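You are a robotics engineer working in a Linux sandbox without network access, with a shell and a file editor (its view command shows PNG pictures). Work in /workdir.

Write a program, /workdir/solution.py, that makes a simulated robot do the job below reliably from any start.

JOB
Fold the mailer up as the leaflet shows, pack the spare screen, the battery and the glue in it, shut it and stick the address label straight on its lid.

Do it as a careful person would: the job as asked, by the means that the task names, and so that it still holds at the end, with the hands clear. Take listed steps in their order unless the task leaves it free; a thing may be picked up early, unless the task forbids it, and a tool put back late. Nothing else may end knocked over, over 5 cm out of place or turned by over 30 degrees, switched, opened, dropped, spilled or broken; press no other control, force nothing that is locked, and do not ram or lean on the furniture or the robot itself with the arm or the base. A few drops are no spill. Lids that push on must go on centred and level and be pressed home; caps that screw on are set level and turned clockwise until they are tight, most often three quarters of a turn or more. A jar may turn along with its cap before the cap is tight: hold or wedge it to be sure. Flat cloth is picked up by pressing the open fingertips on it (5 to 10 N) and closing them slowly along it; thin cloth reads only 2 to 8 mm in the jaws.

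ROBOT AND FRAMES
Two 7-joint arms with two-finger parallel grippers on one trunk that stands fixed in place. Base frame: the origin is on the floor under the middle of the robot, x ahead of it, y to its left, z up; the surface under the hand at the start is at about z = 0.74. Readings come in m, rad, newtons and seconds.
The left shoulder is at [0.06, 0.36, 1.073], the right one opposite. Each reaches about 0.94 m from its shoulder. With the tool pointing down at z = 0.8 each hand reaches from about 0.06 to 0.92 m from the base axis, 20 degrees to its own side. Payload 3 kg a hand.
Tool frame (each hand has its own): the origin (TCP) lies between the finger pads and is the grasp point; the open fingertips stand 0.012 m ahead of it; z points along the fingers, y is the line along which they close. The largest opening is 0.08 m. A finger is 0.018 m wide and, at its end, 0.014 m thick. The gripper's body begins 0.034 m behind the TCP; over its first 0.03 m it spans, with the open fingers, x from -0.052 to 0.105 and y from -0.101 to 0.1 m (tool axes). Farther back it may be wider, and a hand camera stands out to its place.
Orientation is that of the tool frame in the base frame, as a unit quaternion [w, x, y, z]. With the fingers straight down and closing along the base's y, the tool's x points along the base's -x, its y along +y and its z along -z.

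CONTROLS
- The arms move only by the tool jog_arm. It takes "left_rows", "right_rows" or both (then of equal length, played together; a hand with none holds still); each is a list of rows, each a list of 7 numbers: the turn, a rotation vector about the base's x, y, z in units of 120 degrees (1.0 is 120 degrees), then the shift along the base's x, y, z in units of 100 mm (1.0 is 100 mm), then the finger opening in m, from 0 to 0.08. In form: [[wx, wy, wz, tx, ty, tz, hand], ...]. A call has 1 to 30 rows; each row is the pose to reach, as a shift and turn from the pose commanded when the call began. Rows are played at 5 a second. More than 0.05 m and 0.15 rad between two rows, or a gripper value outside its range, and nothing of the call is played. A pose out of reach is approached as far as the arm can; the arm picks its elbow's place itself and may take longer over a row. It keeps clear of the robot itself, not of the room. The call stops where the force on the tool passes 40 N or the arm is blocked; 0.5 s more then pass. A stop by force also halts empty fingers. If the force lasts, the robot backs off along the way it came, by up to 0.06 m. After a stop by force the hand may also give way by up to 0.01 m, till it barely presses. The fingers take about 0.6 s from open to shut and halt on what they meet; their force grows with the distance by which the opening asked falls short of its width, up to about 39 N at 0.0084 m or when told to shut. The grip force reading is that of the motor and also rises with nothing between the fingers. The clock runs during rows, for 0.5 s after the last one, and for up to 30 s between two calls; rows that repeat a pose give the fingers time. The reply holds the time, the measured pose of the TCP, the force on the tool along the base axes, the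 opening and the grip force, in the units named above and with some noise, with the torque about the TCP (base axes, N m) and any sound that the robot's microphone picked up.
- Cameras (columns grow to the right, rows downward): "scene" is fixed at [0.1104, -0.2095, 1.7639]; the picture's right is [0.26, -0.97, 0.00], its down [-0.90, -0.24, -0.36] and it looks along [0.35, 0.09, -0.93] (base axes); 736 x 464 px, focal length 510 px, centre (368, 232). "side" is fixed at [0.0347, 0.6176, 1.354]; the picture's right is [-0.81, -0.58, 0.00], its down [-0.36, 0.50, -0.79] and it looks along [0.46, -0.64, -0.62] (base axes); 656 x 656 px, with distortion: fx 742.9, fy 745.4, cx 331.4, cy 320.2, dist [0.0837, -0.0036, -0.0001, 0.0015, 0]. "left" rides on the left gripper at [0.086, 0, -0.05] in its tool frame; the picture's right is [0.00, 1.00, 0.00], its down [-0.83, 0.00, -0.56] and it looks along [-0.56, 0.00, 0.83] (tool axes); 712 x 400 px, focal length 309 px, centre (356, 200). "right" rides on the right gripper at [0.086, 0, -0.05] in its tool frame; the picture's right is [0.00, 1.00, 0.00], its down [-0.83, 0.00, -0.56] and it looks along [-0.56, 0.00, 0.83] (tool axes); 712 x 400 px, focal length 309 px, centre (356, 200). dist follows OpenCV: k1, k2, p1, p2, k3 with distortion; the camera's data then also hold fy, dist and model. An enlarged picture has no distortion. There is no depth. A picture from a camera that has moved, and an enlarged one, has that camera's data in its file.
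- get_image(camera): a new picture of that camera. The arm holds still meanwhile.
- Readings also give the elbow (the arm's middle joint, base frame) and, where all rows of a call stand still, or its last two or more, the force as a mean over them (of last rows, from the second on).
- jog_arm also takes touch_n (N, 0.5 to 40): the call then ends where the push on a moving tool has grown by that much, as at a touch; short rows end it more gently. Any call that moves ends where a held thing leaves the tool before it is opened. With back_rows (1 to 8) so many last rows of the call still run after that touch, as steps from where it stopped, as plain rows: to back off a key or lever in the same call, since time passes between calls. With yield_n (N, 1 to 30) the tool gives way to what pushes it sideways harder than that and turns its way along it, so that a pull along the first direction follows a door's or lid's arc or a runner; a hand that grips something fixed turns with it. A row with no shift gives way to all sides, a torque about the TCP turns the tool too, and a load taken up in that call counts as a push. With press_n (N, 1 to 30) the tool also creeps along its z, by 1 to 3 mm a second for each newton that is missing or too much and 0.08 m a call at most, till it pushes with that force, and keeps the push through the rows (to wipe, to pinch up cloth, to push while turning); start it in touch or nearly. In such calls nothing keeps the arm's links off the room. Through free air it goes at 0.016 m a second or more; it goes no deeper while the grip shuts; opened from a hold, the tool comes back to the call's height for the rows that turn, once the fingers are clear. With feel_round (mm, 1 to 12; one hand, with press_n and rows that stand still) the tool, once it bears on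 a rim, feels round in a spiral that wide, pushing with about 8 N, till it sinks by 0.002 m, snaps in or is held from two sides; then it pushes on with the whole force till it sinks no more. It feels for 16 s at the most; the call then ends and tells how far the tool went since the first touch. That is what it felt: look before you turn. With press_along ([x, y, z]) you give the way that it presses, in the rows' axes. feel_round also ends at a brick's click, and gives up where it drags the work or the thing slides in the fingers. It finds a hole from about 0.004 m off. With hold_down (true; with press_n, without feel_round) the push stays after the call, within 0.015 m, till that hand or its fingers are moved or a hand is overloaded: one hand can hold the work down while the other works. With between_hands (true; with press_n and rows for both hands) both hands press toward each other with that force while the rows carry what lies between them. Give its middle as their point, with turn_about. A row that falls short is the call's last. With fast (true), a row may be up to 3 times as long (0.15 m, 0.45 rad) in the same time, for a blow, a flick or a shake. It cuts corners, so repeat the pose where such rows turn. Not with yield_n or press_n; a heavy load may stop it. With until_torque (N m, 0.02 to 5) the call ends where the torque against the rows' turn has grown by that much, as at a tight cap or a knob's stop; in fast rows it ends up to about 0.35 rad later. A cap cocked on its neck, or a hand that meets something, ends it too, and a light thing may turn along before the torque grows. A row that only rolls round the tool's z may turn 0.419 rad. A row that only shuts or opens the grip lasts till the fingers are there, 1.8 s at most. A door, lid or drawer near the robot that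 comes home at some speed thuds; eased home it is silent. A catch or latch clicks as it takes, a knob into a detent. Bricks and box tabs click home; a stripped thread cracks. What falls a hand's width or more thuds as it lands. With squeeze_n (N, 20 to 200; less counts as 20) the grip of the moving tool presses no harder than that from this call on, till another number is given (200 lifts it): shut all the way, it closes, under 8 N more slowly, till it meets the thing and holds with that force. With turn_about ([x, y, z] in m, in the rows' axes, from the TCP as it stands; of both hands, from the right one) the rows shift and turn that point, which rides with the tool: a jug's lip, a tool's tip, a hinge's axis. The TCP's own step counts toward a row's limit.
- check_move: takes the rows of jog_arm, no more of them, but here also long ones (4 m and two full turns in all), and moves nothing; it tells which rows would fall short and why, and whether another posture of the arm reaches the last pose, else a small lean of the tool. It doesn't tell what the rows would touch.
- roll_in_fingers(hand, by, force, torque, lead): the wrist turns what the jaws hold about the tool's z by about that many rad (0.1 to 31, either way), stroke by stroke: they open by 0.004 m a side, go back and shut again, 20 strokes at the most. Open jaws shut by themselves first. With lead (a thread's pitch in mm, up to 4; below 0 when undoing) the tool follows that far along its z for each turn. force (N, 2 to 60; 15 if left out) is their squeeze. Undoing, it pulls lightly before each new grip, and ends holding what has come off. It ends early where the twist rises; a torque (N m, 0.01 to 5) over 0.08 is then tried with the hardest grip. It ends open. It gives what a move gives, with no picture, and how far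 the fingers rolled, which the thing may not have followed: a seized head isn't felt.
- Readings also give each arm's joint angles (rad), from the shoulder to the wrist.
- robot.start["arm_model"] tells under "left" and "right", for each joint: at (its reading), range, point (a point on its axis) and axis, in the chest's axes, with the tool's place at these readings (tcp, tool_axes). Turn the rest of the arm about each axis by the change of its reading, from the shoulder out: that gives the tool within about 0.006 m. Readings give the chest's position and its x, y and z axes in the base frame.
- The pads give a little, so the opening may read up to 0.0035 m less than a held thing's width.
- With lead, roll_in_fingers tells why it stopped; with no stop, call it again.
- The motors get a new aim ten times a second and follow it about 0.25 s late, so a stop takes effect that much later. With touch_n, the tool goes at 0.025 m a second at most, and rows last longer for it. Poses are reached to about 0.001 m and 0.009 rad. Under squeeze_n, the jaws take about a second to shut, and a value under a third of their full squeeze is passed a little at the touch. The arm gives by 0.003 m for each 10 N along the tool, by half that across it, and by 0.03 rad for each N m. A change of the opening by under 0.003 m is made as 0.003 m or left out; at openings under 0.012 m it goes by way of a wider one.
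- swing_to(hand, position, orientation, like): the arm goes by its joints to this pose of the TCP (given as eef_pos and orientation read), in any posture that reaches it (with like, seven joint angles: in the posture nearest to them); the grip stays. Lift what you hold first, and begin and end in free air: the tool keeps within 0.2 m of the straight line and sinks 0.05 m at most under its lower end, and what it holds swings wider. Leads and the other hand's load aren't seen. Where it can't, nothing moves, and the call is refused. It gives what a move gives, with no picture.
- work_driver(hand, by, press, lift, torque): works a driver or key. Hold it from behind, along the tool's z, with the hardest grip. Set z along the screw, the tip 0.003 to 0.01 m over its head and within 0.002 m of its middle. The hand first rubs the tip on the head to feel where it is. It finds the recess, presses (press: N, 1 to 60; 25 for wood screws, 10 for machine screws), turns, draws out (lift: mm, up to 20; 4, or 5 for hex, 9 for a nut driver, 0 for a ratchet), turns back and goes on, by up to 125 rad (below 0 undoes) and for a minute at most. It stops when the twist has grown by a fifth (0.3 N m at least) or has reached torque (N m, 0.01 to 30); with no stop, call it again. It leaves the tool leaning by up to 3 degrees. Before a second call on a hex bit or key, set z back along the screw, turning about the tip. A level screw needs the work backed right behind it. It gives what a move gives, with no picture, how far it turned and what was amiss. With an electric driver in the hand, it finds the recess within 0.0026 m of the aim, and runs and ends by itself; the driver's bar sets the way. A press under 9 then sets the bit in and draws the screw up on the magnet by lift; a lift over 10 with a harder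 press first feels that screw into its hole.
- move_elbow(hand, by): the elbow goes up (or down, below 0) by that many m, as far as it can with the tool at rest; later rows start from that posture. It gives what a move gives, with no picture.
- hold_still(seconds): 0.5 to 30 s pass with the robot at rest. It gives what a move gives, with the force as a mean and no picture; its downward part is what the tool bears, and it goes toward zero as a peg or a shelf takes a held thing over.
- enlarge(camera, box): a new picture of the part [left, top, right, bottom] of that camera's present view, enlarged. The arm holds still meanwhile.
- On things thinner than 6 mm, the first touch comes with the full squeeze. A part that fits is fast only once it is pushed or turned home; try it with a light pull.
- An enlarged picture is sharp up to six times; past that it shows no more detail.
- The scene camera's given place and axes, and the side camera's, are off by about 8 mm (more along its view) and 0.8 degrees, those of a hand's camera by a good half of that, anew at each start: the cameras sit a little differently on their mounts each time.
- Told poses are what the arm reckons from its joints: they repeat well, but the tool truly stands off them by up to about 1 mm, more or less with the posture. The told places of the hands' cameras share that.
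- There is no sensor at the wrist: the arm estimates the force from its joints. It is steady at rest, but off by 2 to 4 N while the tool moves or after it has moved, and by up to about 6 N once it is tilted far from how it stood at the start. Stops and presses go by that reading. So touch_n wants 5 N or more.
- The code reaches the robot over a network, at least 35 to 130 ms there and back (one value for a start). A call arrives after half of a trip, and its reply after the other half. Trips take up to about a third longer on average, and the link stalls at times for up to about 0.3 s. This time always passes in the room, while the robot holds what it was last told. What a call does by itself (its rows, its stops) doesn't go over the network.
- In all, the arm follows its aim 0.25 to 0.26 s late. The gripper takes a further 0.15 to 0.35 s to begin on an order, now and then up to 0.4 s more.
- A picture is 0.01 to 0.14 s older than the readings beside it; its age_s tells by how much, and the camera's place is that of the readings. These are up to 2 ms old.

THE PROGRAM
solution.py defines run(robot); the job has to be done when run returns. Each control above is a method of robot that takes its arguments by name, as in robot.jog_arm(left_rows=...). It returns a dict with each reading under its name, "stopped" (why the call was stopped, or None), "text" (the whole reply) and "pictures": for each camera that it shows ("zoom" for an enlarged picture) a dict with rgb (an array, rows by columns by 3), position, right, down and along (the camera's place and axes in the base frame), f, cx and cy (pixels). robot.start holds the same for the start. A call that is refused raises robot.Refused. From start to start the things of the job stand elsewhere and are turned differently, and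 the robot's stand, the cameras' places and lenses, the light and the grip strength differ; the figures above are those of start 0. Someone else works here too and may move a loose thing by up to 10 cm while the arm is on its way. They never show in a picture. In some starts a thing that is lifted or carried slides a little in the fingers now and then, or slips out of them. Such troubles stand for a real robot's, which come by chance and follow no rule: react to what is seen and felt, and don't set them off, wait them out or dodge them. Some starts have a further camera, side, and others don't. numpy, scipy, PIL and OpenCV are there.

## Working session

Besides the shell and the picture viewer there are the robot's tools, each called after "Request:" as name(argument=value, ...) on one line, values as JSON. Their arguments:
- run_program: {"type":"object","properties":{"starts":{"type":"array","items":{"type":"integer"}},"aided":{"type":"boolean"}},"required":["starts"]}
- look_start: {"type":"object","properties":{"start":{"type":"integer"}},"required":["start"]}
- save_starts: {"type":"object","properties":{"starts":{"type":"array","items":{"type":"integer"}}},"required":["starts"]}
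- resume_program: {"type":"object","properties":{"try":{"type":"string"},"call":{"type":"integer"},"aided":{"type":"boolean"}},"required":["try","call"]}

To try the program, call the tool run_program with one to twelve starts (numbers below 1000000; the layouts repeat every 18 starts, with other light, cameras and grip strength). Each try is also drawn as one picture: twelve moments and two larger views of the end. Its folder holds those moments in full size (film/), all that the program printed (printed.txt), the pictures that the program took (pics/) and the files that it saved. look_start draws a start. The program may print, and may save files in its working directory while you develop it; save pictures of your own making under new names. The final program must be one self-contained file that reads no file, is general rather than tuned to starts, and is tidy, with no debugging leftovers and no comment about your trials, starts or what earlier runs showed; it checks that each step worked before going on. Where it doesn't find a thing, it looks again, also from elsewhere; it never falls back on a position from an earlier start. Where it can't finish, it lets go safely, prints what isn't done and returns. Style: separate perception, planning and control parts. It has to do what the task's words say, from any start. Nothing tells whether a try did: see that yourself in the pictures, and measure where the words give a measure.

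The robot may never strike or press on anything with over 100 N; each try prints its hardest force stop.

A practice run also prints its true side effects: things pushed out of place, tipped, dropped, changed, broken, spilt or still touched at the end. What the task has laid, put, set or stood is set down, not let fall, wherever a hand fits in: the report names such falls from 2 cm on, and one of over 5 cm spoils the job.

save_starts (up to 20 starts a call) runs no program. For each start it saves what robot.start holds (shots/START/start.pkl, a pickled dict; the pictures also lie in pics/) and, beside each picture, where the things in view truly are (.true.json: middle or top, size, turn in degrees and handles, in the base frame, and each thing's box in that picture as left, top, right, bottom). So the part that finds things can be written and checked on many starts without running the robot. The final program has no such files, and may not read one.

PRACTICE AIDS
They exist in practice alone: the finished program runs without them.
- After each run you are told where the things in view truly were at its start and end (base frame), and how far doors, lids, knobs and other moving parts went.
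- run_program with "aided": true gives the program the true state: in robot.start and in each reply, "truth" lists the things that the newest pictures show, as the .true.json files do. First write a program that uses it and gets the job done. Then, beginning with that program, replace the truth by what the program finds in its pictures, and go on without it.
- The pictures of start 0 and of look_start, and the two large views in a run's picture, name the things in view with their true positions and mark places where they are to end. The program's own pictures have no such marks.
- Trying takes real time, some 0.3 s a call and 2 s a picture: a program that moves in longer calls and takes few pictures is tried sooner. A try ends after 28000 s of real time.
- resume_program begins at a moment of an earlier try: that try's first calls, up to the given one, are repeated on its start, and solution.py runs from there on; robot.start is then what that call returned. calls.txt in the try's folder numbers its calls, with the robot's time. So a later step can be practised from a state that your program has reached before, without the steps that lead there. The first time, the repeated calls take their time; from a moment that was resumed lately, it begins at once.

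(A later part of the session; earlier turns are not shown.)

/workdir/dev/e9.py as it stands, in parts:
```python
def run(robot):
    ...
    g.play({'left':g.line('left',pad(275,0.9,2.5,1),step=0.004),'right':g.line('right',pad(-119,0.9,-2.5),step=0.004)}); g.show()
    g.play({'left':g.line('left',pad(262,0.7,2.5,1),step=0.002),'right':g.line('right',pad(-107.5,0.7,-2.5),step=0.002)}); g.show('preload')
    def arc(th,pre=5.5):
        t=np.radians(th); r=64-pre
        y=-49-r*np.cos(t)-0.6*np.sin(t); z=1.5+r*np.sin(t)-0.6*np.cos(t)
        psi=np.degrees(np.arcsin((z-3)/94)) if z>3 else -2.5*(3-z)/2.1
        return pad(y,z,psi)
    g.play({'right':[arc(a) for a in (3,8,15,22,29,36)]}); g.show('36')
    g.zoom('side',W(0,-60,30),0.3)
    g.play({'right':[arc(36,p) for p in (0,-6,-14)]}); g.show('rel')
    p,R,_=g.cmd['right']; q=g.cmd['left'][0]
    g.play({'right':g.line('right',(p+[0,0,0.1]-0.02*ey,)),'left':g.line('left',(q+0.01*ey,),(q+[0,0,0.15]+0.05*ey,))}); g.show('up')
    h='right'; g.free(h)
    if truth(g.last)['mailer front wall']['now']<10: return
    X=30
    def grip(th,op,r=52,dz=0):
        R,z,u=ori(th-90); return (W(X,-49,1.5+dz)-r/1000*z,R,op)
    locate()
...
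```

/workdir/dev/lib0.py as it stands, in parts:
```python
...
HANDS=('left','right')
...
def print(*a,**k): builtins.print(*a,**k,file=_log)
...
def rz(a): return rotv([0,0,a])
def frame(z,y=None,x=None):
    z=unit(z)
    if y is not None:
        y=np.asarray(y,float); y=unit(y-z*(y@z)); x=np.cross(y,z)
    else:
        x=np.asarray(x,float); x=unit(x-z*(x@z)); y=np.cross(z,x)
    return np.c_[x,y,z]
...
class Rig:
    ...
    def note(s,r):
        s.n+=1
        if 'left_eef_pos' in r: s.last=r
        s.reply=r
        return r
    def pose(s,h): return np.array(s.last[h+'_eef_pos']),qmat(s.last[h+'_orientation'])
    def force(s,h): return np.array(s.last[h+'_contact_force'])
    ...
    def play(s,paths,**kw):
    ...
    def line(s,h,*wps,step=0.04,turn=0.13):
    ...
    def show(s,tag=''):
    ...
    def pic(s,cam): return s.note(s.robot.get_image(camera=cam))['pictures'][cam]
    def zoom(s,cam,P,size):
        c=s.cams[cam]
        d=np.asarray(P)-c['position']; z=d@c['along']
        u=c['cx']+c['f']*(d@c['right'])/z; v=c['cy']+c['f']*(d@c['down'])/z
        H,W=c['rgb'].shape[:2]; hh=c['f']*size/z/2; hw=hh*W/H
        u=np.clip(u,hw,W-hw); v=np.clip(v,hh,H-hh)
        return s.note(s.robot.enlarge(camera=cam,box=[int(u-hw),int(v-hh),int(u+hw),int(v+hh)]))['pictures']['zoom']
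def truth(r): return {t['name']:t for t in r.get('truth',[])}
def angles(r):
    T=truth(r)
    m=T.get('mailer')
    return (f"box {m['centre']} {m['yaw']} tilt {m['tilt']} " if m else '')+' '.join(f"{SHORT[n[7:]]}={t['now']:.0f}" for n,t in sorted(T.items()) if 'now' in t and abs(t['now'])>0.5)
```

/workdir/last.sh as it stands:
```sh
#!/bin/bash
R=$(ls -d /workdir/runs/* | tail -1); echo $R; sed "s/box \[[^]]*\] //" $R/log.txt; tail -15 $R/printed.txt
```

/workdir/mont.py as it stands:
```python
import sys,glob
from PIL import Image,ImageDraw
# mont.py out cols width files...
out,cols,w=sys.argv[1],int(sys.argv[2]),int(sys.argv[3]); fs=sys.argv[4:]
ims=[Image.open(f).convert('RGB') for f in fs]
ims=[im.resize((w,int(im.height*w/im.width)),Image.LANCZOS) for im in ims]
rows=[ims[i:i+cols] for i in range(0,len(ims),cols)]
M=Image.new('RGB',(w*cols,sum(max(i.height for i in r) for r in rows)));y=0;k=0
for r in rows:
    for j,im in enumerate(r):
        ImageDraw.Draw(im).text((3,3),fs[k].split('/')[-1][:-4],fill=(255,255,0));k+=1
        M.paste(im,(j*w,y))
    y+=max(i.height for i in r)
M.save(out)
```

Request:
run_program(starts=[8], aided=true)

```text
start 8: the program ran to its end; ended at 11 s after 7 calls; force stops 0; side effects: none; picture: runs/021_start8/film.png
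truly, at the start (base frame, m): mailer middle [0.467, -0.15, 0.741], turned -29.0 degrees; spare screen middle [0.279, 0.196, 0.748], turned 94.0 degrees; mailer inside top [0.469, -0.147, 0.743], turned -29.0 degrees; battery middle [0.417, 0.206, 0.748], turned 31.0 degrees; glue middle [0.527, 0.197, 0.749], turned -110.0 degrees; address label middle [0.402, -0.449, 0.815], turned -104.0 degrees; mailer right front ear middle [0.522, -0.271, 0.741], turned to -0.0 degrees (shut 90.0, open 0.0); mailer front wall middle [0.428, -0.222, 0.741], turned to 0.0 degrees (shut 90.0, open 0.0); mailer right outer wall middle [0.573, -0.208, 0.741], turned to -0.0 degrees (shut 90.0, open 0.0); mailer tuck flap middle [0.58, 0.058, 0.741], turned to -0.0 degrees (shut 90.0, open 0.0); sealed ampelvo carton middle [0.817, 0.335, 0.791], turned -92.0 degrees; mailer right wall top middle [0.604, -0.225, 0.741], turned to -0.0 degrees (shut 90.0, open 0.0); mailer right inner wall middle [0.635, -0.242, 0.741], turned to -0.0 degrees (shut 90.0, open 0.0); mailer right back ear middle [0.598, -0.131, 0.741], turned to 0.0 degrees (shut 90.0, open 0.0); mailer back wall middle [0.506, -0.079, 0.741], turned to -0.0 degrees (shut 90.0, open 0.0); label feeder middle [0.442, -0.459, 0.777], turned -104.0 degrees
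truly, at the end (base frame, m): mailer middle [0.461, -0.157, 0.742], turned -29.0 degrees; spare screen middle [0.279, 0.196, 0.748], turned 94.0 degrees; mailer inside top [0.463, -0.153, 0.743], turned -29.0 degrees; battery middle [0.417, 0.206, 0.748], turned 31.0 degrees; glue middle [0.527, 0.197, 0.749], turned -110.0 degrees; address label middle [0.402, -0.449, 0.815], turned -104.0 degrees; mailer front wall middle [0.422, -0.228, 0.743], turned to 3.2 degrees (shut 90.0, open 0.0); mailer right front ear middle [0.516, -0.278, 0.743], turned to 0.0 degrees (shut 90.0, open 0.0); mailer tuck flap middle [0.577, 0.051, 0.742], turned to -0.0 degrees (shut 90.0, open 0.0); mailer right outer wall middle [0.567, -0.215, 0.742], turned to 0.0 degrees (shut 90.0, open 0.0); mailer left front ear middle [0.33, -0.175, 0.743], turned to 0.0 degrees (shut 90.0, open 0.0); mailer lid middle [0.54, -0.016, 0.742], turned to 0.0 degrees (shut 90.0, open 0.0); mailer right wall top middle [0.599, -0.233, 0.742], turned to -0.0 degrees (shut 90.0, open 0.0); mailer right lid wing middle [0.627, -0.065, 0.742], turned to 0.0 degrees (shut 90.0, open 0.0); mailer back wall middle [0.501, -0.085, 0.741], turned to 0.0 degrees (shut 90.0, open 0.0); mailer left outer wall middle [0.356, -0.098, 0.742], turned to 0.0 degrees (shut 90.0, open 0.0)
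truly, parts that move: mailer right front ear turns from 90 (shut) to 0 (open) degrees: -0 at the start, -0 to -0 on the way, 0 at the end; mailer front wall turns from 90 (shut) to 0 (open) degrees: 0 at the start, 0 to 3.2 on the way, 3.2 at the end; mailer right outer wall turns from 90 (shut) to 0 (open) degrees: -0 at the start, -0 to -0 on the way, 0 at the end; mailer tuck flap turns from 90 (shut) to 0 (open) degrees: -0 at the start, -0 to -0 on the way, -0 at the end; mailer right wall top turns from 90 (shut) to 0 (open) degrees: -0 at the start, -0 to -0 on the way, -0 at the end; mailer right inner wall turns from 90 (shut) to 0 (open) degrees: -0 at the start, -0 to -0 on the way, -0 at the end; mailer right back ear turns from 90 (shut) to 0 (open) degrees: 0 at the start, 0 to 0 on the way, 0 at the end; mailer back wall turns from 90 (shut) to 0 (open) degrees: -0 at the start, -0 to -0 on the way, 0 at the end
```

```bash
cd /workdir; ./last.sh
```

```text
/workdir/runs/021_start8
#1 t=2.6  | l e0.7/0.3 F1,-1,-1 | r e0.5/0.2 F-1,-0,-1 | -29.0 tilt 0 
#2 t=4.0  | l e0.9/0.2 F2,-2,0 | r e0.5/0.2 F-0,0,1 | -29.0 tilt 0 
#3 t=5.9 preload | l e6.9/0.6 F6,9,-0 | r e4.3/0.7 F-9,-9,3 | -29.0 tilt 0 
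#4 t=7.7 36 | l e0.6/0.2 F0,-3,1 | r e0.4/0.4 F-1,-1,1 | -29.0 tilt 0 F=3
#6 t=9.0 rel | l e0.7/0.2 F0,-2,1 | r e1.0/0.3 F-0,3,-1 | -29.0 tilt 0 F=3
#7 t=10.5 up | l e0.4/0.2 F2,-2,-1 | r e0.3/0.2 F-0,2,-0 | -29.0 tilt 0 F=3
```

```bash
cd /workdir; cat > dev/e11.py <<'E'
def run(robot):
    g=Rig(robot); g.cams=robot.start['pictures']
    def locate():
        nonlocal c,M,ex,ey,ez
        m=truth(g.last)['mailer']; c=np.array(m['centre']); c[2]=0.74; M=rz(np.radians(m['yaw'])); ex,ey,ez=M.T
    c=M=ex=ey=ez=None; locate()
    W=lambda x,y,z: c+M@np.array([x,y,z])/1000
    X=25
    np.set_printoptions(precision=1)
    def rep(tag):
        o=[]
        for h in HANDS:
            p,R=g.pose(h); o.append(f"{h[0]} e{(M.T@(p-g.cmd[h][0]))*1000} F{M.T@g.force(h)}")
        q=M.T@(p+R@[0,0,0.012]-0.04*R[:,1]*np.sign(R[:,1]@ey)-c)*1000
        print(tag,' | '.join(o),'pad',q,M.T@(truth(g.last)['mailer']['centre']-c)*1000,angles(g.last))
    def ori(psi):   # lean toward +y by psi
        t=np.radians(psi); z=-np.sin(t)*ey-np.cos(t)*ez; u=np.cos(t)*ey-np.sin(t)*ez
        return frame(z,x=-ex),z,u
    def pad(y,zz,psi,side=-1,op=0.08):  # lower pad edge of the finger on side
        R,z,u=ori(psi); return (W(X,y,zz)-0.012*z-side*op/2*u,R,op)
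    g.play({'left':g.line('left',pad(285,150,3,1),pad(280,15,3,1)),'right':g.line('right',pad(-125,150,-3),pad(-122,15,-3))})
    g.play({'left':g.line('left',pad(275,0.7,2.5,1),step=0.004),'right':g.line('right',pad(-119,0.7,-2.5),step=0.004)})
    g.play({'left':g.line('left',pad(262,0.5,2.5,1),step=0.002),'right':g.line('right',pad(-107.5,0.5,-2.5),step=0.002)}); rep('preload')
    def arc(th,pre=5.5):
        t=np.radians(th); r=64-pre
        y=-49-r*np.cos(t)-1.0*np.sin(t); z=1.5+r*np.sin(t)-1.0*np.cos(t)
        psi=np.degrees(np.arcsin((z-3)/94)) if z>3 else -2.5*(3-z)/2.5
        return pad(y,z,psi)
    for a in (3,7,11,15,19,23,27,31,36):
        g.play({'right':[arc(a)]}); rep(a)
        if a in (7,15): g.pic('right')
E
cat dev/lib0.py dev/e11.py > solution.py
```

```text
(no output)
```

Request:
run_program(starts=[8], aided=true)

```text
start 8: the program ran to its end; ended at 13 s after 14 calls; force stops 1, the hardest at 40 N; side effects: none; picture: runs/022_start8/film.png
truly, at the start (base frame, m): mailer middle [0.467, -0.15, 0.741], turned -29.0 degrees; spare screen middle [0.279, 0.196, 0.748], turned 94.0 degrees; mailer inside top [0.469, -0.147, 0.743], turned -29.0 degrees; battery middle [0.417, 0.206, 0.748], turned 31.0 degrees; glue middle [0.527, 0.197, 0.749], turned -110.0 degrees; address label middle [0.402, -0.449, 0.815], turned -104.0 degrees; mailer right front ear middle [0.522, -0.271, 0.741], turned to -0.0 degrees (shut 90.0, open 0.0); mailer front wall middle [0.428, -0.222, 0.741], turned to 0.0 degrees (shut 90.0, open 0.0); mailer right outer wall middle [0.573, -0.208, 0.741], turned to -0.0 degrees (shut 90.0, open 0.0); mailer tuck flap middle [0.58, 0.058, 0.741], turned to -0.0 degrees (shut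 90.0, open 0.0); sealed ampelvo carton middle [0.817, 0.335, 0.791], turned -92.0 degrees; mailer right wall top middle [0.604, -0.225, 0.741], turned to -0.0 degrees (shut 90.0, open 0.0); mailer right inner wall middle [0.635, -0.242, 0.741], turned to -0.0 degrees (shut 90.0, open 0.0); mailer right back ear middle [0.598, -0.131, 0.741], turned to 0.0 degrees (shut 90.0, open 0.0); mailer back wall middle [0.506, -0.079, 0.741], turned to -0.0 degrees (shut 90.0, open 0.0); label feeder middle [0.442, -0.459, 0.777], turned -104.0 degrees
truly, at the end (base frame, m): mailer middle [0.463, -0.154, 0.742], turned -29.0 degrees; spare screen middle [0.279, 0.196, 0.748], turned 94.0 degrees; mailer inside top [0.465, -0.151, 0.743], turned -29.0 degrees; battery middle [0.417, 0.206, 0.748], turned 31.0 degrees; glue middle [0.527, 0.197, 0.749], turned -110.0 degrees; address label middle [0.402, -0.449, 0.815], turned -104.0 degrees; mailer tuck flap middle [0.578, 0.054, 0.742], turned to -0.0 degrees (shut 90.0, open 0.0); mailer front wall middle [0.424, -0.225, 0.743], turned to 3.1 degrees (shut 90.0, open 0.0); mailer lid middle [0.541, -0.013, 0.742], turned to 0.0 degrees (shut 90.0, open 0.0); mailer right front ear middle [0.518, -0.275, 0.743], turned to 0.0 degrees (shut 90.0, open 0.0); mailer right lid wing middle [0.629, -0.062, 0.742], turned to 0.0 degrees (shut 90.0, open 0.0); mailer right outer wall middle [0.57, -0.212, 0.742], turned to 0.1 degrees (shut 90.0, open 0.0); mailer back wall middle [0.503, -0.083, 0.742], turned to -0.0 degrees (shut 90.0, open 0.0); mailer left front ear middle [0.332, -0.173, 0.743], turned to -0.0 degrees (shut 90.0, open 0.0); mailer right wall top middle [0.601, -0.23, 0.742], turned to -0.0 degrees (shut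 90.0, open 0.0); mailer left lid wing middle [0.452, 0.035, 0.742], turned to 0.0 degrees (shut 90.0, open 0.0)
truly, parts that move: mailer right front ear turns from 90 (shut) to 0 (open) degrees: -0 at the start, -0 to -0 on the way, 0 at the end; mailer front wall turns from 90 (shut) to 0 (open) degrees: 0 at the start, 0 to 19.7 on the way, 3.1 at the end; mailer right outer wall turns from 90 (shut) to 0 (open) degrees: -0 at the start, -0 to 0.2 on the way, 0.1 at the end; mailer tuck flap turns from 90 (shut) to 0 (open) degrees: -0 at the start, -0 to -0 on the way, -0 at the end; mailer right wall top turns from 90 (shut) to 0 (open) degrees: -0 at the start, -0 to -0 on the way, -0 at the end; mailer right inner wall turns from 90 (shut) to 0 (open) degrees: -0 at the start, -0 to -0 on the way, -0 at the end; mailer right back ear turns from 90 (shut) to 0 (open) degrees: 0 at the start, 0 to 0 on the way, 0 at the end; mailer back wall turns from 90 (shut) to 0 (open) degrees: -0 at the start, -0 to 0.4 on the way, -0 at the end
```

```bash
cd /workdir; ./last.sh
```

```text
/workdir/runs/022_start8
preload l e[0.1 7.  0.8] F[ 3.2 12.2  0.6] | r e[-0.6 -4.  -0. ] F[ -2.5 -13.4   1.9] pad [  24.1 -111.7    0.9] [-0.5  0.9  2. ] -29.0 tilt 0 
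3 l e[0.  6.8 0.8] F[ 3.3 12.4  0.3] | r e[-0.1 -4.3  0.2] F[ -0.7 -15.5   3.1] pad [  24.6 -111.8    3.9] [-0.5  0.9  1. ] -29.0 tilt 0 F=3
7 l e[0.  6.8 0.8] F[ 2.8 12.5  0.8] | r e[ 0.  -4.5 -0. ] F[  0.2 -12.6   2. ] pad [  24.9 -111.8    7.7] [-0.5  0.9  1. ] -29.0 tilt 0 F=6
11 l e[-0.1  6.8  0.8] F[ 2.7 12.1  0.7] | r e[-0.3 -4.4 -0. ] F[ -1.3 -13.9   1. ] pad [  24.5 -111.    11.5] [-0.5  0.9  1. ] -29.0 tilt 0 F=9
15 l e[-0.1  6.8  0.8] F[ 2.4 12.3  1. ] | r e[-0.3 -4.7  0. ] F[ -1.4 -12.    1.5] pad [  24.5 -110.5   15.8] [-0.5  0.9  2. ] -29.0 tilt 0 F=13
19 l e[-0.1  6.7  0.8] F[ 2.5 12.   0.6] | r e[-0.3 -4.9  0.1] F[ -0.3 -13.3   2.6] pad [  24.3 -109.5   19.6] [-0.5  0.9  2. ] -29.0 tilt 0 F=16
23 l e[-0.1  6.7  0.8] F[ 2.1 11.8  1. ] | r e[-0.1 -4.8  0.1] F[ -0.3 -11.    2. ] pad [  24.6 -108.    23.7] [-0.5  0.9  2. ] -29.0 tilt 0 F=20
STOP 12 stopped in row 1 (right hand): the force on the tool passed its limit at 40 N (the readings are from after the stop); the commanded pose is now the measured one
27 l e[-0.4  6.8  0.9] F[ 0.4 -3.4 -0.2] | r e[0. 0. 0.] F[-0.2  1.   0.2] pad [  25.6 -106.8   25.2] [-1.1 -6.3  1. ] -29.0 tilt 0 F=3
31 l e[0.2 6.  0.6] F[ 0.7 -3.1  0.9] | r e[-0.5  0.3  0.4] F[-0.3 -2.1 -0.5] pad [ 24.5 -99.4  31.1] [-1.6 -5.4  1. ] -29.0 tilt 0 F=3
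36 l e[0.2 6.  0.5] F[ 0.6 -3.6  0.9] | r e[-0.5 -0.6  0.8] F[-0.7 -0.3  0.2] pad [ 24.6 -97.5  36. ] [-1.6 -5.4  2. ] -29.0 tilt 0 F=3
```

```bash
cd /workdir; cat runs/022_start8/calls.txt | cut -c1-150; cat > dev/e12.py <<'E'
def run(robot):
    g=Rig(robot)
    np.set_printoptions(precision=1)
    g.show()
    g.pic('right')
    g.note(robot.enlarge(camera='right',box=[420,110,580,200]))
    g.note(robot.enlarge(camera='right',box=[140,110,300,200]))
    for i in range(4):
        g.note(robot.hold_still(seconds=2)); g.show()
    g.note(robot.enlarge(camera='right',box=[420,110,580,200]))
    g.note(robot.enlarge(camera='right',box=[140,110,300,200]))
E
cat dev/lib0.py dev/e12.py > solution.py; python mont.py /tmp/m.png 2 712 runs/022_start8/pics/*right.png
```

```text
1 2.6 s jog_arm
2 4.0 s jog_arm
3 5.9 s jog_arm
4 6.7 s jog_arm
5 7.5 s jog_arm
6 7.5 s get_image
7 8.3 s jog_arm
8 9.1 s jog_arm
9 9.1 s get_image
10 9.9 s jog_arm
11 10.7 s jog_arm
12 11.6 s jog_arm
13 12.4 s jog_arm
14 13.2 s jog_arm
```

View /tmp/m.png

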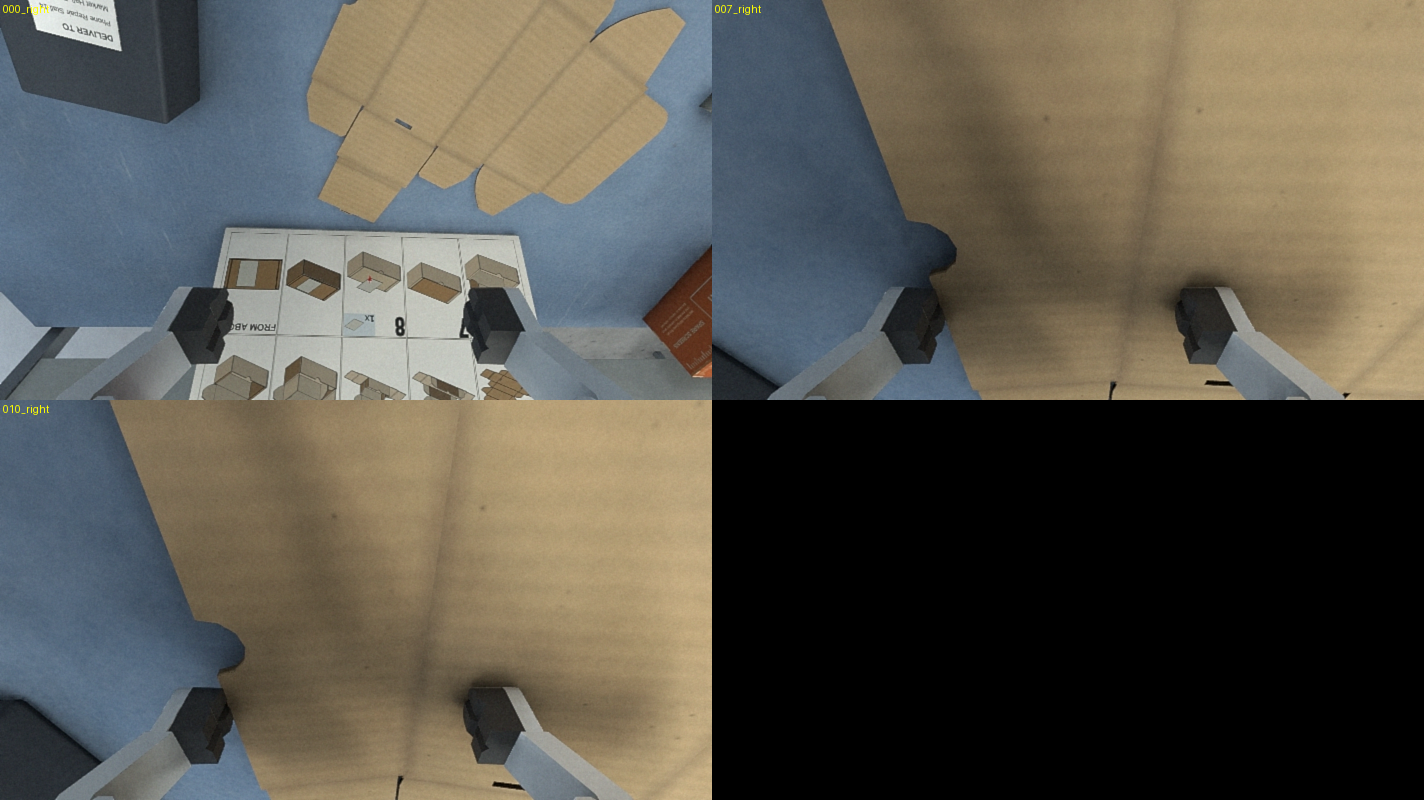

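```bash
cd /workdir; sed -i 's/\[420,110,580,200\]/[170,255,290,323]/; /\[140,110,300,200\]/d' dev/e12.py; cat dev/lib0.py dev/e12.py > solution.py
```

```text
(no output)
```

Request:
resume_program(try="022_start8", call=11, aided=true)

```text
start 8: the program ran to its end; ended at 21 s after 7 calls; force stops 0; side effects: order mailer is still touched; order mailer front is still touched; order mailer flap is still touched; picture: runs/023_start8/film.png
truly, at the start (base frame, m): mailer middle [0.467, -0.15, 0.741], turned -29.0 degrees; spare screen middle [0.279, 0.196, 0.748], turned 94.0 degrees; mailer inside top [0.469, -0.147, 0.743], turned -29.0 degrees; battery middle [0.417, 0.206, 0.748], turned 31.0 degrees; glue middle [0.527, 0.197, 0.749], turned -110.0 degrees; address label middle [0.402, -0.449, 0.815], turned -104.0 degrees; mailer right front ear middle [0.522, -0.271, 0.741], turned to -0.0 degrees (shut 90.0, open 0.0); mailer front wall middle [0.428, -0.222, 0.741], turned to 0.0 degrees (shut 90.0, open 0.0); mailer right outer wall middle [0.573, -0.208, 0.741], turned to -0.0 degrees (shut 90.0, open 0.0); mailer tuck flap middle [0.58, 0.058, 0.741], turned to -0.0 degrees (shut 90.0, open 0.0); sealed ampelvo carton middle [0.817, 0.335, 0.791], turned -92.0 degrees; mailer right wall top middle [0.604, -0.225, 0.741], turned to -0.0 degrees (shut 90.0, open 0.0); mailer right inner wall middle [0.635, -0.242, 0.741], turned to -0.0 degrees (shut 90.0, open 0.0); mailer right back ear middle [0.598, -0.131, 0.741], turned to 0.0 degrees (shut 90.0, open 0.0); mailer back wall middle [0.506, -0.079, 0.741], turned to -0.0 degrees (shut 90.0, open 0.0); label feeder middle [0.442, -0.459, 0.777], turned -104.0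 degrees
truly, at the end (base frame, m): mailer middle [0.467, -0.149, 0.741], turned -29.0 degrees; spare screen middle [0.279, 0.196, 0.748], turned 94.0 degrees; mailer inside top [0.469, -0.145, 0.743], turned -29.0 degrees; battery middle [0.417, 0.206, 0.748], turned 31.0 degrees; glue middle [0.527, 0.197, 0.749], turned -110.0 degrees; address label middle [0.402, -0.449, 0.815], turned -104.0 degrees; mailer front wall middle [0.429, -0.218, 0.753], turned to 20.0 degrees (shut 90.0, open 0.0); mailer tuck flap middle [0.581, 0.06, 0.742], turned to -0.0 degrees (shut 90.0, open 0.0); mailer lid middle [0.545, -0.007, 0.742], turned to -0.0 degrees (shut 90.0, open 0.0); mailer right front ear middle [0.523, -0.268, 0.752], turned to 0.0 degrees (shut 90.0, open 0.0); mailer right lid wing middle [0.633, -0.056, 0.742], turned to 0.0 degrees (shut 90.0, open 0.0); mailer right outer wall middle [0.574, -0.207, 0.742], turned to 0.0 degrees (shut 90.0, open 0.0); mailer left front ear middle [0.337, -0.167, 0.752], turned to -0.0 degrees (shut 90.0, open 0.0); mailer left lid wing middle [0.456, 0.041, 0.742], turned to -0.0 degrees (shut 90.0, open 0.0); mailer back wall middle [0.506, -0.077, 0.742], turned to 0.0 degrees (shut 90.0, open 0.0); mailer right wall top middle [0.605, -0.224, 0.742], turned to -0.0 degrees (shut 90.0, open 0.0)
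truly, parts that move: mailer right front ear turns from 90 (shut) to 0 (open) degrees: -0 at the start, -0 to -0 on the way, 0 at the end; mailer front wall turns from 90 (shut) to 0 (open) degrees: 0 at the start, 0 to 20 on the way, 20 at the end; mailer right outer wall turns from 90 (shut) to 0 (open) degrees: -0 at the start, -0 to -0 on the way, 0 at the end; mailer tuck flap turns from 90 (shut) to 0 (open) degrees: -0 at the start, -0 to -0 on the way, -0 at the end; mailer right wall top turns from 90 (shut) to 0 (open) degrees: -0 at the start, -0 to -0 on the way, -0 at the end; mailer right inner wall turns from 90 (shut) to 0 (open) degrees: -0 at the start, -0 to -0 on the way, -0 at the end; mailer right back ear turns from 90 (shut) to 0 (open) degrees: 0 at the start, 0 to 0 on the way, 0 at the end; mailer back wall turns from 90 (shut) to 0 (open) degrees: -0 at the start, -0 to 0.4 on the way, 0 at the end
```

```bash
cd /workdir; ./last.sh; R=$(ls -d runs/* | tail -1); ls $R/pics; python mont.py /tmp/m.png 2 712 $R/pics/*zoom*.png
```

```text
/workdir/runs/023_start8
#0 t=10.7  | l e0.0/0.0 F8,9,1 | r e0.0/0.0 F-6,-10,2 | -29.0 tilt 0 F=20
#3 t=13.4  | l e0.0/0.0 F8,9,1 | r e0.1/0.0 F-6,-10,2 | -29.0 tilt 0 F=20
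#4 t=16.0  | l e0.0/0.0 F8,9,1 | r e0.1/0.0 F-5,-9,2 | -29.0 tilt 0 F=20
#5 t=18.5  | l e0.0/0.0 F8,9,1 | r e0.2/0.0 F-5,-9,2 | -29.0 tilt 0 F=20
#6 t=21.1  | l e0.0/0.0 F8,9,1 | r e0.2/0.0 F-5,-9,2 | -29.0 tilt 0 F=20
014_right.json
014_right.png
015_zoom.json
015_zoom.png
022_zoom.json
022_zoom.png
```

View /tmp/m.png

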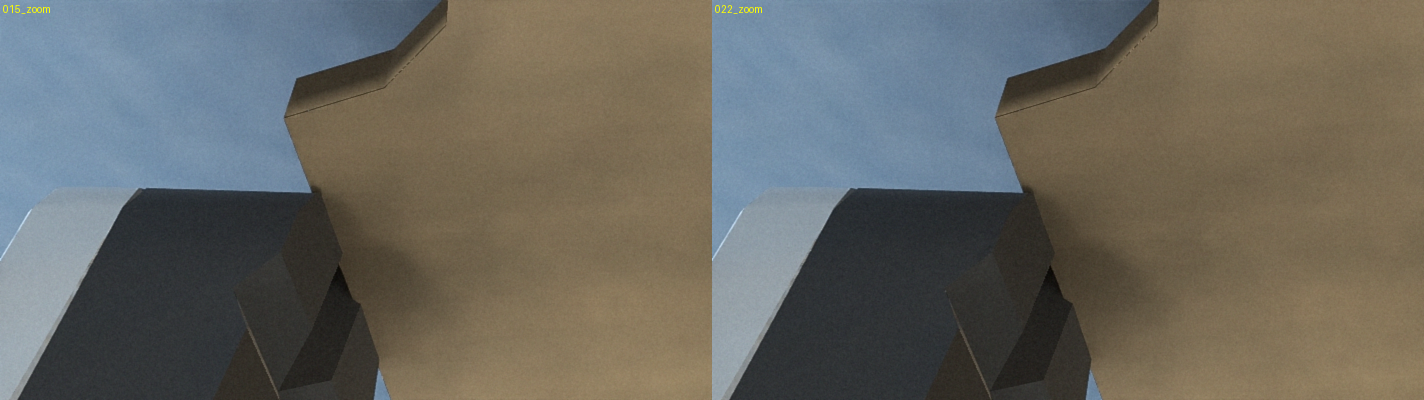

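```bash
cd /workdir; python - <<'E'
s=open('dev/e11.py').read()
i=s.index("    g.play({'left':g.line('left',pad(285")
s=s[:i]+'''    OP=0.056
    g.play({'left':g.line('left',pad(285,150,3,1),pad(280,15,3,1)),'right':g.line('right',pad(-125,150,-3,op=OP),pad(-122,15,-3,op=OP))})
    g.play({'left':g.line('left',pad(275,0.5,2.5,1),step=0.004),'right':g.line('right',pad(-119,0.3,-3,op=OP),step=0.004)})
    g.play({'left':g.line('left',pad(263,0.3,2.5,1),step=0.002),'right':g.line('right',pad(-109,-0.3,-3,op=OP),step=0.002)}); rep('preload')
    g.note(robot.enlarge(camera='right',box=[210,255,330,323]))
    def arc(th,pre=4):
        t=np.radians(th); r=64-pre
        y=-49-r*np.cos(t)-1.5*np.sin(t); z=1.5+r*np.sin(t)-1.5*np.cos(t)
        psi=np.degrees(np.arcsin((z-3.3)/(OP*1000+14)))
        return pad(y,z,psi,op=OP)
    for a in (3,9,15,19,23,27,31,36,42):
        g.play({'right':[arc(a)]}); rep(a)
        if a in (9,19,31): g.note(robot.enlarge(camera='right',box=[210,255,330,323]))
'''
s=s.replace("-0.04*R[:,1]","-0.028*R[:,1]")
open('dev/e13.py','w').write(s)
E
cat dev/lib0.py dev/e13.py > solution.py
```

```text
(no output)
```

Request:
run_program(starts=[8], aided=true)

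```text
start 8: the program ran to its end; ended at 13 s after 16 calls; force stops 0; side effects: none; picture: runs/024_start8/film.png
truly, at the start (base frame, m): mailer middle [0.467, -0.15, 0.741], turned -29.0 degrees; spare screen middle [0.279, 0.196, 0.748], turned 94.0 degrees; mailer inside top [0.469, -0.147, 0.743], turned -29.0 degrees; battery middle [0.417, 0.206, 0.748], turned 31.0 degrees; glue middle [0.527, 0.197, 0.749], turned -110.0 degrees; address label middle [0.402, -0.449, 0.815], turned -104.0 degrees; mailer right front ear middle [0.522, -0.271, 0.741], turned to -0.0 degrees (shut 90.0, open 0.0); mailer front wall middle [0.428, -0.222, 0.741], turned to 0.0 degrees (shut 90.0, open 0.0); mailer right outer wall middle [0.573, -0.208, 0.741], turned to -0.0 degrees (shut 90.0, open 0.0); mailer tuck flap middle [0.58, 0.058, 0.741], turned to -0.0 degrees (shut 90.0, open 0.0); sealed ampelvo carton middle [0.817, 0.335, 0.791], turned -92.0 degrees; mailer right wall top middle [0.604, -0.225, 0.741], turned to -0.0 degrees (shut 90.0, open 0.0); mailer right inner wall middle [0.635, -0.242, 0.741], turned to -0.0 degrees (shut 90.0, open 0.0); mailer right back ear middle [0.598, -0.131, 0.741], turned to 0.0 degrees (shut 90.0, open 0.0); mailer back wall middle [0.506, -0.079, 0.741], turned to -0.0 degrees (shut 90.0, open 0.0); label feeder middle [0.442, -0.459, 0.777], turned -104.0 degrees
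truly, at the end (base frame, m): mailer middle [0.463, -0.155, 0.742], turned -29.0 degrees; spare screen middle [0.279, 0.196, 0.748], turned 94.0 degrees; mailer inside top [0.465, -0.151, 0.743], turned -29.0 degrees; battery middle [0.417, 0.206, 0.748], turned 31.0 degrees; glue middle [0.527, 0.197, 0.749], turned -110.0 degrees; address label middle [0.402, -0.449, 0.815], turned -104.0 degrees; mailer tuck flap middle [0.578, 0.053, 0.742], turned to -0.0 degrees (shut 90.0, open 0.0); mailer front wall middle [0.424, -0.226, 0.745], turned to 6.5 degrees (shut 90.0, open 0.0); mailer lid middle [0.541, -0.013, 0.742], turned to 0.0 degrees (shut 90.0, open 0.0); mailer right front ear middle [0.518, -0.276, 0.745], turned to 0.0 degrees (shut 90.0, open 0.0); mailer right lid wing middle [0.629, -0.063, 0.742], turned to 0.0 degrees (shut 90.0, open 0.0); mailer right outer wall middle [0.569, -0.213, 0.742], turned to 0.0 degrees (shut 90.0, open 0.0); mailer left front ear middle [0.331, -0.174, 0.745], turned to -0.0 degrees (shut 90.0, open 0.0); mailer left lid wing middle [0.452, 0.035, 0.742], turned to 0.0 degrees (shut 90.0, open 0.0); mailer back wall middle [0.503, -0.083, 0.742], turned to -0.0 degrees (shut 90.0, open 0.0); mailer right wall top middle [0.601, -0.231, 0.742], turned to 0.0 degrees (shut 90.0, open 0.0)
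truly, parts that move: mailer right front ear turns from 90 (shut) to 0 (open) degrees: -0 at the start, -0 to -0 on the way, 0 at the end; mailer front wall turns from 90 (shut) to 0 (open) degrees: 0 at the start, 0 to 23.6 on the way, 6.5 at the end; mailer right outer wall turns from 90 (shut) to 0 (open) degrees: -0 at the start, -0 to -0 on the way, 0 at the end; mailer tuck flap turns from 90 (shut) to 0 (open) degrees: -0 at the start, -0 to -0 on the way, -0 at the end; mailer right wall top turns from 90 (shut) to 0 (open) degrees: -0 at the start, -0 to -0 on the way, 0 at the end; mailer right inner wall turns from 90 (shut) to 0 (open) degrees: -0 at the start, -0 to -0 on the way, -0 at the end; mailer right back ear turns from 90 (shut) to 0 (open) degrees: 0 at the start, 0 to 0 on the way, 0 at the end; mailer back wall turns from 90 (shut) to 0 (open) degrees: -0 at the start, -0 to 0.1 on the way, -0 at the end
```

```bash
cd /workdir; ./last.sh; R=$(ls -d runs/* | tail -1); python mont.py /tmp/m.png 2 600 $R/pics/*zoom*.png
```

```text
/workdir/runs/024_start8
preload l e[0.2 4.5 0.8] F[0.8 9.1 0.7] | r e[-0.3 -3.5  1. ] F[ -1.8 -12.9   3.4] pad [  24.6 -112.7    1. ] [0. 0. 2.] -29.0 tilt 0 
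3 l e[0.3 4.5 0.8] F[1.3 8.8 0.2] | r e[ 0.1 -3.9  0.2] F[ -0.4 -12.3   2.5] pad [  25.  -112.9    3.4] [0. 0. 1.] -29.0 tilt 0 F=2
9 l e[0.4 4.4 0.8] F[ 1.8  9.1 -0.1] | r e[-0.3 -4.2 -0.2] F[  0.6 -10.4   1.3] pad [  24.5 -112.7    9.2] [0. 0. 1.] -29.0 tilt 0 F=7
15 l e[0.3 4.6 0.8] F[1.5 9.4 0.1] | r e[-0.3 -4.2 -0.5] F[ -1.4 -10.1   0.9] pad [  24.5 -111.6   15.1] [0. 0. 1.] -29.0 tilt 0 F=13
19 l e[0.3 4.5 0.8] F[1.  9.2 0.6] | r e[-0.3 -4.  -0.4] F[ -0.  -11.1   2.9] pad [  24.5 -110.2   19.3] [0. 0. 1.] -29.0 tilt 0 F=16
23 l e[0.3 4.6 0.8] F[1.2 9.7 0.6] | r e[-0.4 -4.3 -0.3] F[ -0.4 -11.5   3.2] pad [  24.5 -109.1   23.3] [0. 0. 1.] -29.0 tilt 0 F=20
27 l e[0.3 4.6 0.8] F[1.  9.2 1.1] | r e[-0.5 -4.5 -0.2] F[ -1.4 -11.2   1.9] pad [  24.3 -107.6   27.2] [0. 0. 1.] -29.0 tilt 0 F=24
31 l e[-0.  -1.1  0.8] F[ 0.9 -1.4  0.1] | r e[-0.8 -0.3  0.4] F[ 0.  -0.9 -0.5] pad [  24.1 -101.5   31.6] [-1.1 -6.3  2. ] -29.0 tilt 0 F=6
36 l e[ 0.  -1.4  0.9] F[ 0.4 -2.6  3.3] | r e[ 0.2 -0.1  0.7] F[-1.4 -1.4 -0.9] pad [ 25.  -98.5  36.3] [-1.1 -6.3  2. ] -29.0 tilt 0 F=6
42 l e[ 0.  -1.4  0.9] F[ 0.2 -2.4  3.3] | r e[-0.1 -0.2  0.5] F[-0.6 -0.4 -0.2] pad [ 24.7 -94.8  41. ] [-1.1 -6.3  2. ] -29.0 tilt 0 F=6
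```

View /tmp/m.png

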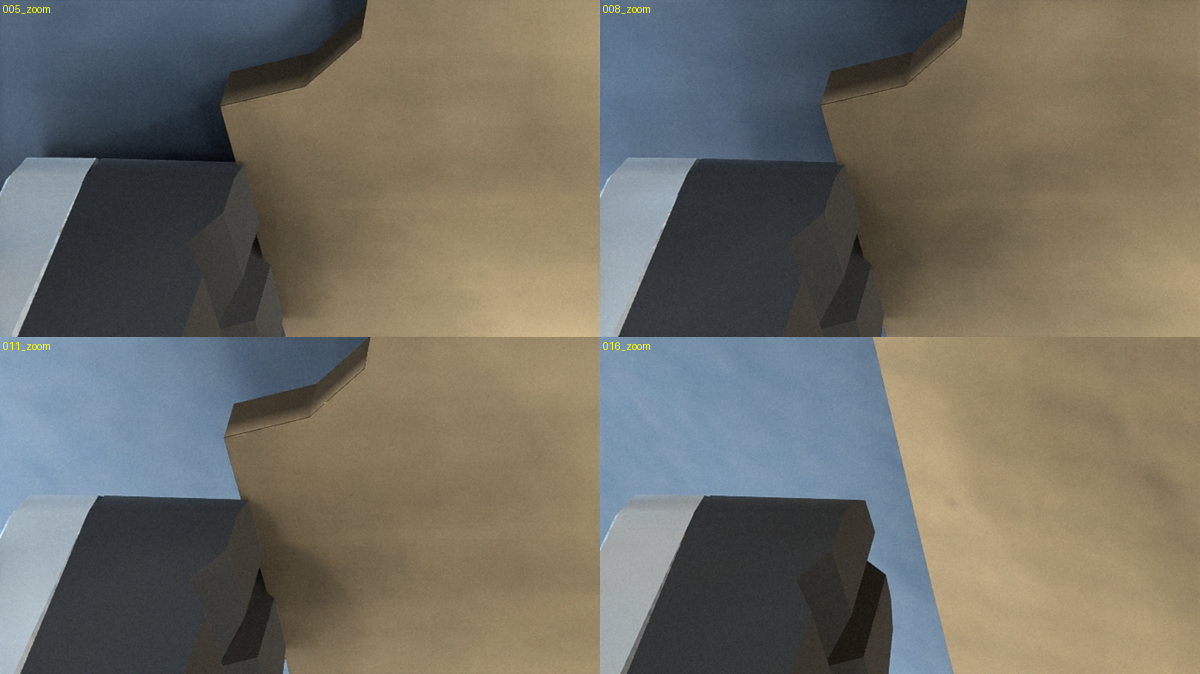

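```bash
cd /workdir; python - <<'E'
s=open('dev/e9.py').read()
i=s.index("    g.play({'left':g.line('left',pad(285"); j=s.index("    g.zoom('side',W(0,-60,30),0.3)")
s=s[:i]+'''    for h in HANDS: g.cmd[h][2]=0.08
    g.play({'left':g.line('left',pad(280,3,2.5,1),step=0.01),'right':g.line('right',pad(-135,30,0),pad(-122,8,-3))})
    g.play({'left':g.line('left',pad(272,0.7,2.5,1),step=0.004),'right':g.line('right',pad(-119,0.7,-2.5),step=0.004)}); g.show()
    g.play({'left':g.line('left',pad(265,0.7,2.5,1),step=0.002),'right':g.line('right',pad(-110,0.7,-2.5),step=0.002)}); g.show('preload')
    def arc(th,pre=3):
        t=np.radians(th); r=64-pre
        y=-49-r*np.cos(t)-1.5*np.sin(t); z=1.5+r*np.sin(t)-1.5*np.cos(t)-6
        psi=np.degrees(np.arcsin((z-3)/94)) if z>3 else -2.5
        return pad(y,z,psi)
    g.play({'right':[arc(a) for a in (9,15,22,29,36,43,50)]}); g.show('50')
'''+s[j:].replace("arc(36,p)","arc(50,p)").replace("    g.zoom('side',W(0,-60,30),0.3)\n","")
s=s.replace("g.cams=robot.start['pictures']","g.cams=pickle.load(open('/workdir/shots/8/start.pkl','rb'))['pictures'] if os.path.exists('/workdir/shots/8/start.pkl') else None; print(g.cams is None)")
open('dev/e14.py','w').write(s)
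E
cat dev/lib0.py dev/e14.py > solution.py; tail -3 runs/024_start8/calls.txt
```

```text
14 11.7 s enlarge
15 12.5 s jog_arm
16 13.3 s jog_arm
```

Request:
resume_program(try="024_start8", call=16, aided=true)

```text
start 8: the program ran to its end; ended at 125 s after 43 calls; force stops 1, the hardest at 40 N; side effects: none; picture: runs/025_start8/film.png
truly, at the start (base frame, m): mailer middle [0.467, -0.15, 0.741], turned -29.0 degrees; spare screen middle [0.279, 0.196, 0.748], turned 94.0 degrees; mailer inside top [0.469, -0.147, 0.743], turned -29.0 degrees; battery middle [0.417, 0.206, 0.748], turned 31.0 degrees; glue middle [0.527, 0.197, 0.749], turned -110.0 degrees; address label middle [0.402, -0.449, 0.815], turned -104.0 degrees; mailer right front ear middle [0.522, -0.271, 0.741], turned to -0.0 degrees (shut 90.0, open 0.0); mailer front wall middle [0.428, -0.222, 0.741], turned to 0.0 degrees (shut 90.0, open 0.0); mailer right outer wall middle [0.573, -0.208, 0.741], turned to -0.0 degrees (shut 90.0, open 0.0); mailer tuck flap middle [0.58, 0.058, 0.741], turned to -0.0 degrees (shut 90.0, open 0.0); sealed ampelvo carton middle [0.817, 0.335, 0.791], turned -92.0 degrees; mailer right wall top middle [0.604, -0.225, 0.741], turned to -0.0 degrees (shut 90.0, open 0.0); mailer right inner wall middle [0.635, -0.242, 0.741], turned to -0.0 degrees (shut 90.0, open 0.0); mailer right back ear middle [0.598, -0.131, 0.741], turned to 0.0 degrees (shut 90.0, open 0.0); mailer back wall middle [0.506, -0.079, 0.741], turned to -0.0 degrees (shut 90.0, open 0.0); label feeder middle [0.442, -0.459, 0.777], turned -104.0 degrees
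truly, at the end (base frame, m): mailer middle [0.487, -0.092, 0.742], turned -28.0 degrees; spare screen middle [0.279, 0.196, 0.748], turned 94.0 degrees; mailer inside top [0.489, -0.089, 0.743], turned -28.0 degrees; battery middle [0.417, 0.206, 0.748], turned 31.0 degrees; glue middle [0.527, 0.197, 0.749], turned -110.0 degrees; address label middle [0.403, -0.449, 0.815], turned -105.0 degrees; mailer front wall middle [0.45, -0.163, 0.75], turned to 15.0 degrees (shut 90.0, open 0.0); mailer right front ear middle [0.545, -0.212, 0.749], turned to 0.0 degrees (shut 90.0, open 0.0); mailer right outer wall middle [0.594, -0.149, 0.742], turned to 0.0 degrees (shut 90.0, open 0.0); mailer back wall middle [0.525, -0.02, 0.742], turned to -0.3 degrees (shut 90.0, open 0.0); mailer tuck flap middle [0.597, 0.118, 0.742], turned to 0.1 degrees (shut 90.0, open 0.0); mailer lid middle [0.562, 0.051, 0.742], turned to 0.1 degrees (shut 90.0, open 0.0); mailer right back ear middle [0.618, -0.071, 0.742], turned to 0.0 degrees (shut 90.0, open 0.0); mailer right wall top middle [0.626, -0.165, 0.742], turned to -0.0 degrees (shut 90.0, open 0.0); mailer right lid wing middle [0.651, 0.003, 0.742], turned to 0.0 degrees (shut 90.0, open 0.0); mailer left front ear middle [0.356, -0.113, 0.749], turned to -0.0 degrees (shut 90.0, open 0.0)
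truly, parts that move: mailer right front ear turns from 90 (shut) to 0 (open) degrees: -0 at the start, -0 to -0 on the way, 0 at the end; mailer front wall turns from 90 (shut) to 0 (open) degrees: 0 at the start, 0 to 46 on the way, 15 at the end; mailer right outer wall turns from 90 (shut) to 0 (open) degrees: -0 at the start, -0 to 0.1 on the way, 0 at the end; mailer tuck flap turns from 90 (shut) to 0 (open) degrees: -0 at the start, -0 to 0.1 on the way, 0.1 at the end; mailer right wall top turns from 90 (shut) to 0 (open) degrees: -0 at the start, -0.1 to -0 on the way, -0 at the end; mailer right inner wall turns from 90 (shut) to 0 (open) degrees: -0 at the start, -0.1 to -0 on the way, -0 at the end; mailer right back ear turns from 90 (shut) to 0 (open) degrees: 0 at the start, 0 to 0 on the way, 0 at the end; mailer back wall turns from 90 (shut) to 0 (open) degrees: -0 at the start, -0.3 to 0.1 on the way, -0.3 at the end
```

```bash
cd /workdir; ./last.sh
```

```text
/workdir/runs/025_start8
False
#2 t=16.2  | l e3.5/0.3 F1,0,3 | r e0.6/0.4 F-0,0,-0 | -29.0 tilt 0 F=6
#3 t=17.8 preload | l e3.1/0.1 F4,2,3 | r e2.5/0.4 F-4,-7,1 | -29.0 tilt 0 F=6
#4 t=19.7 50 | l e5.4/0.2 F6,7,2 | r e4.6/0.3 F-8,-11,9 | -29.0 tilt 0 F=46
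#5 t=20.9 rel | l e1.9/0.1 F1,0,2 | r e0.5/0.3 F-1,2,1 | -29.0 tilt 0 F=19
#6 t=22.5 up | l e1.1/0.4 F3,-2,0 | r e0.8/0.1 F0,1,-2 | -29.0 tilt 0 F=19
STOP 7 stopped in row 14 (right hand): the force on the tool passed its limit at 40 N (the readings are from after the stop); the commanded pose is now the measured one
#8 t=27.6 under | l e1.8/0.3 F-0,-2,1 | r e0.9/0.3 F-0,-1,-2 | -29.0 tilt 0 F=19
     > stops so far: 1, the hardest at 40 N
#9 t=30.2 gripped | l e1.8/0.3 F-0,-3,2 | r e1.0/0.3 F2,1,-1 | -29.0 tilt 0 F=19
     > stops so far: 1, the hardest at 40 N
#10 t=32.5 goal 70 | l e1.8/0.3 F0,-3,1 | r e0.4/0.3 F0,-1,-0 | -29.0 tilt 0 F=19
     > stops so far: 1, the hardest at 40 N
#12 t=35.9 open | l e1.8/0.3 F0,-3,1 | r e0.5/0.4 F2,-0,-0 | -29.0 tilt 0 F=19
     > stops so far: 1, the hardest at 40 N
#16 t=43.7 grip | l e1.9/0.3 F0,-1,0 | r e0.3/0.2 F-1,0,-0 | -28.0 tilt 0 F=15
     > stops so far: 1, the hardest at 40 N
#17 t=46.1 goal 90 | l e2.0/0.3 F0,-2,1 | r e0.4/0.3 F-0,1,1 | -28.0 tilt 0 F=15
     > stops so far: 1, the hardest at 40 N
#19 t=49.5 open | l e1.8/0.3 F0,-1,1 | r e0.1/0.4 F-0,2,1 | -28.0 tilt 0 F=15
     > stops so far: 1, the hardest at 40 N
#23 t=56.9 grip | l e2.0/0.3 F-0,-2,-1 | r e0.8/0.2 F-2,-2,0 | -27.0 tilt 0 F=15
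     > stops so far: 1, the hardest at 40 N
#24 t=59.2 goal 110 | l e2.0/0.3 F1,-2,-0 | r e0.4/0.3 F-1,0,0 | -27.0 tilt 0 F=15
     > stops so far: 1, the hardest at 40 N
#26 t=62.6 open | l e2.0/0.3 F2,-3,-0 | r e0.8/0.2 F0,1,-2 | -27.0 tilt 0 F=15
     > stops so far: 1, the hardest at 40 N
#30 t=70.2 grip | l e2.0/0.3 F-0,-1,-0 | r e0.6/0.3 F-1,0,-0 | -27.0 tilt 0 F=14
     > stops so far: 1, the hardest at 40 N
#31 t=74.2 goal 125 | l e2.1/0.3 F-0,-2,-0 | r e9.2/9.5 F-0,-1,0 | -27.0 tilt 0 F=14
     > right hand out of reach, approached as far as the arm can: row 17 (row 17: the arm would meet the other arm; short by 0.006 m and 0.087 rad)
     > stops so far: 1, the hardest at 40 N
#33 t=77.5 open | l e2.0/0.3 F1,-4,1 | r e8.7/9.4 F-0,1,-0 | -27.0 tilt 0 F=14
     > stops so far: 1, the hardest at 40 N
#37 t=85.2 grip | l e2.0/0.3 F0,-2,0 | r e9.7/9.3 F-0,-1,-1 | -28.0 tilt 0 F=15
     > stops so far: 1, the hardest at 40 N
#38 t=89.4 goal 125.1 | l e2.0/0.3 F0,-3,-1 | r e11.5/11.3 F-1,0,-0 | -28.0 tilt 0 F=15
     > stops so far: 1, the hardest at 40 N
#41 t=103.3 open | l e2.0/0.3 F1,-3,-1 | r e11.3/11.6 F-2,2,0 | -28.0 tilt 0 F=15
     > stops so far: 1, the hardest at 40 N
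#43 t=125.2 20 s | l e2.0/0.3 F0,-4,-1 | r e11.6/11.6 F-2,-0,-1 | -28.0 tilt 0 F=15
     > stops so far: 1, the hardest at 40 N
```

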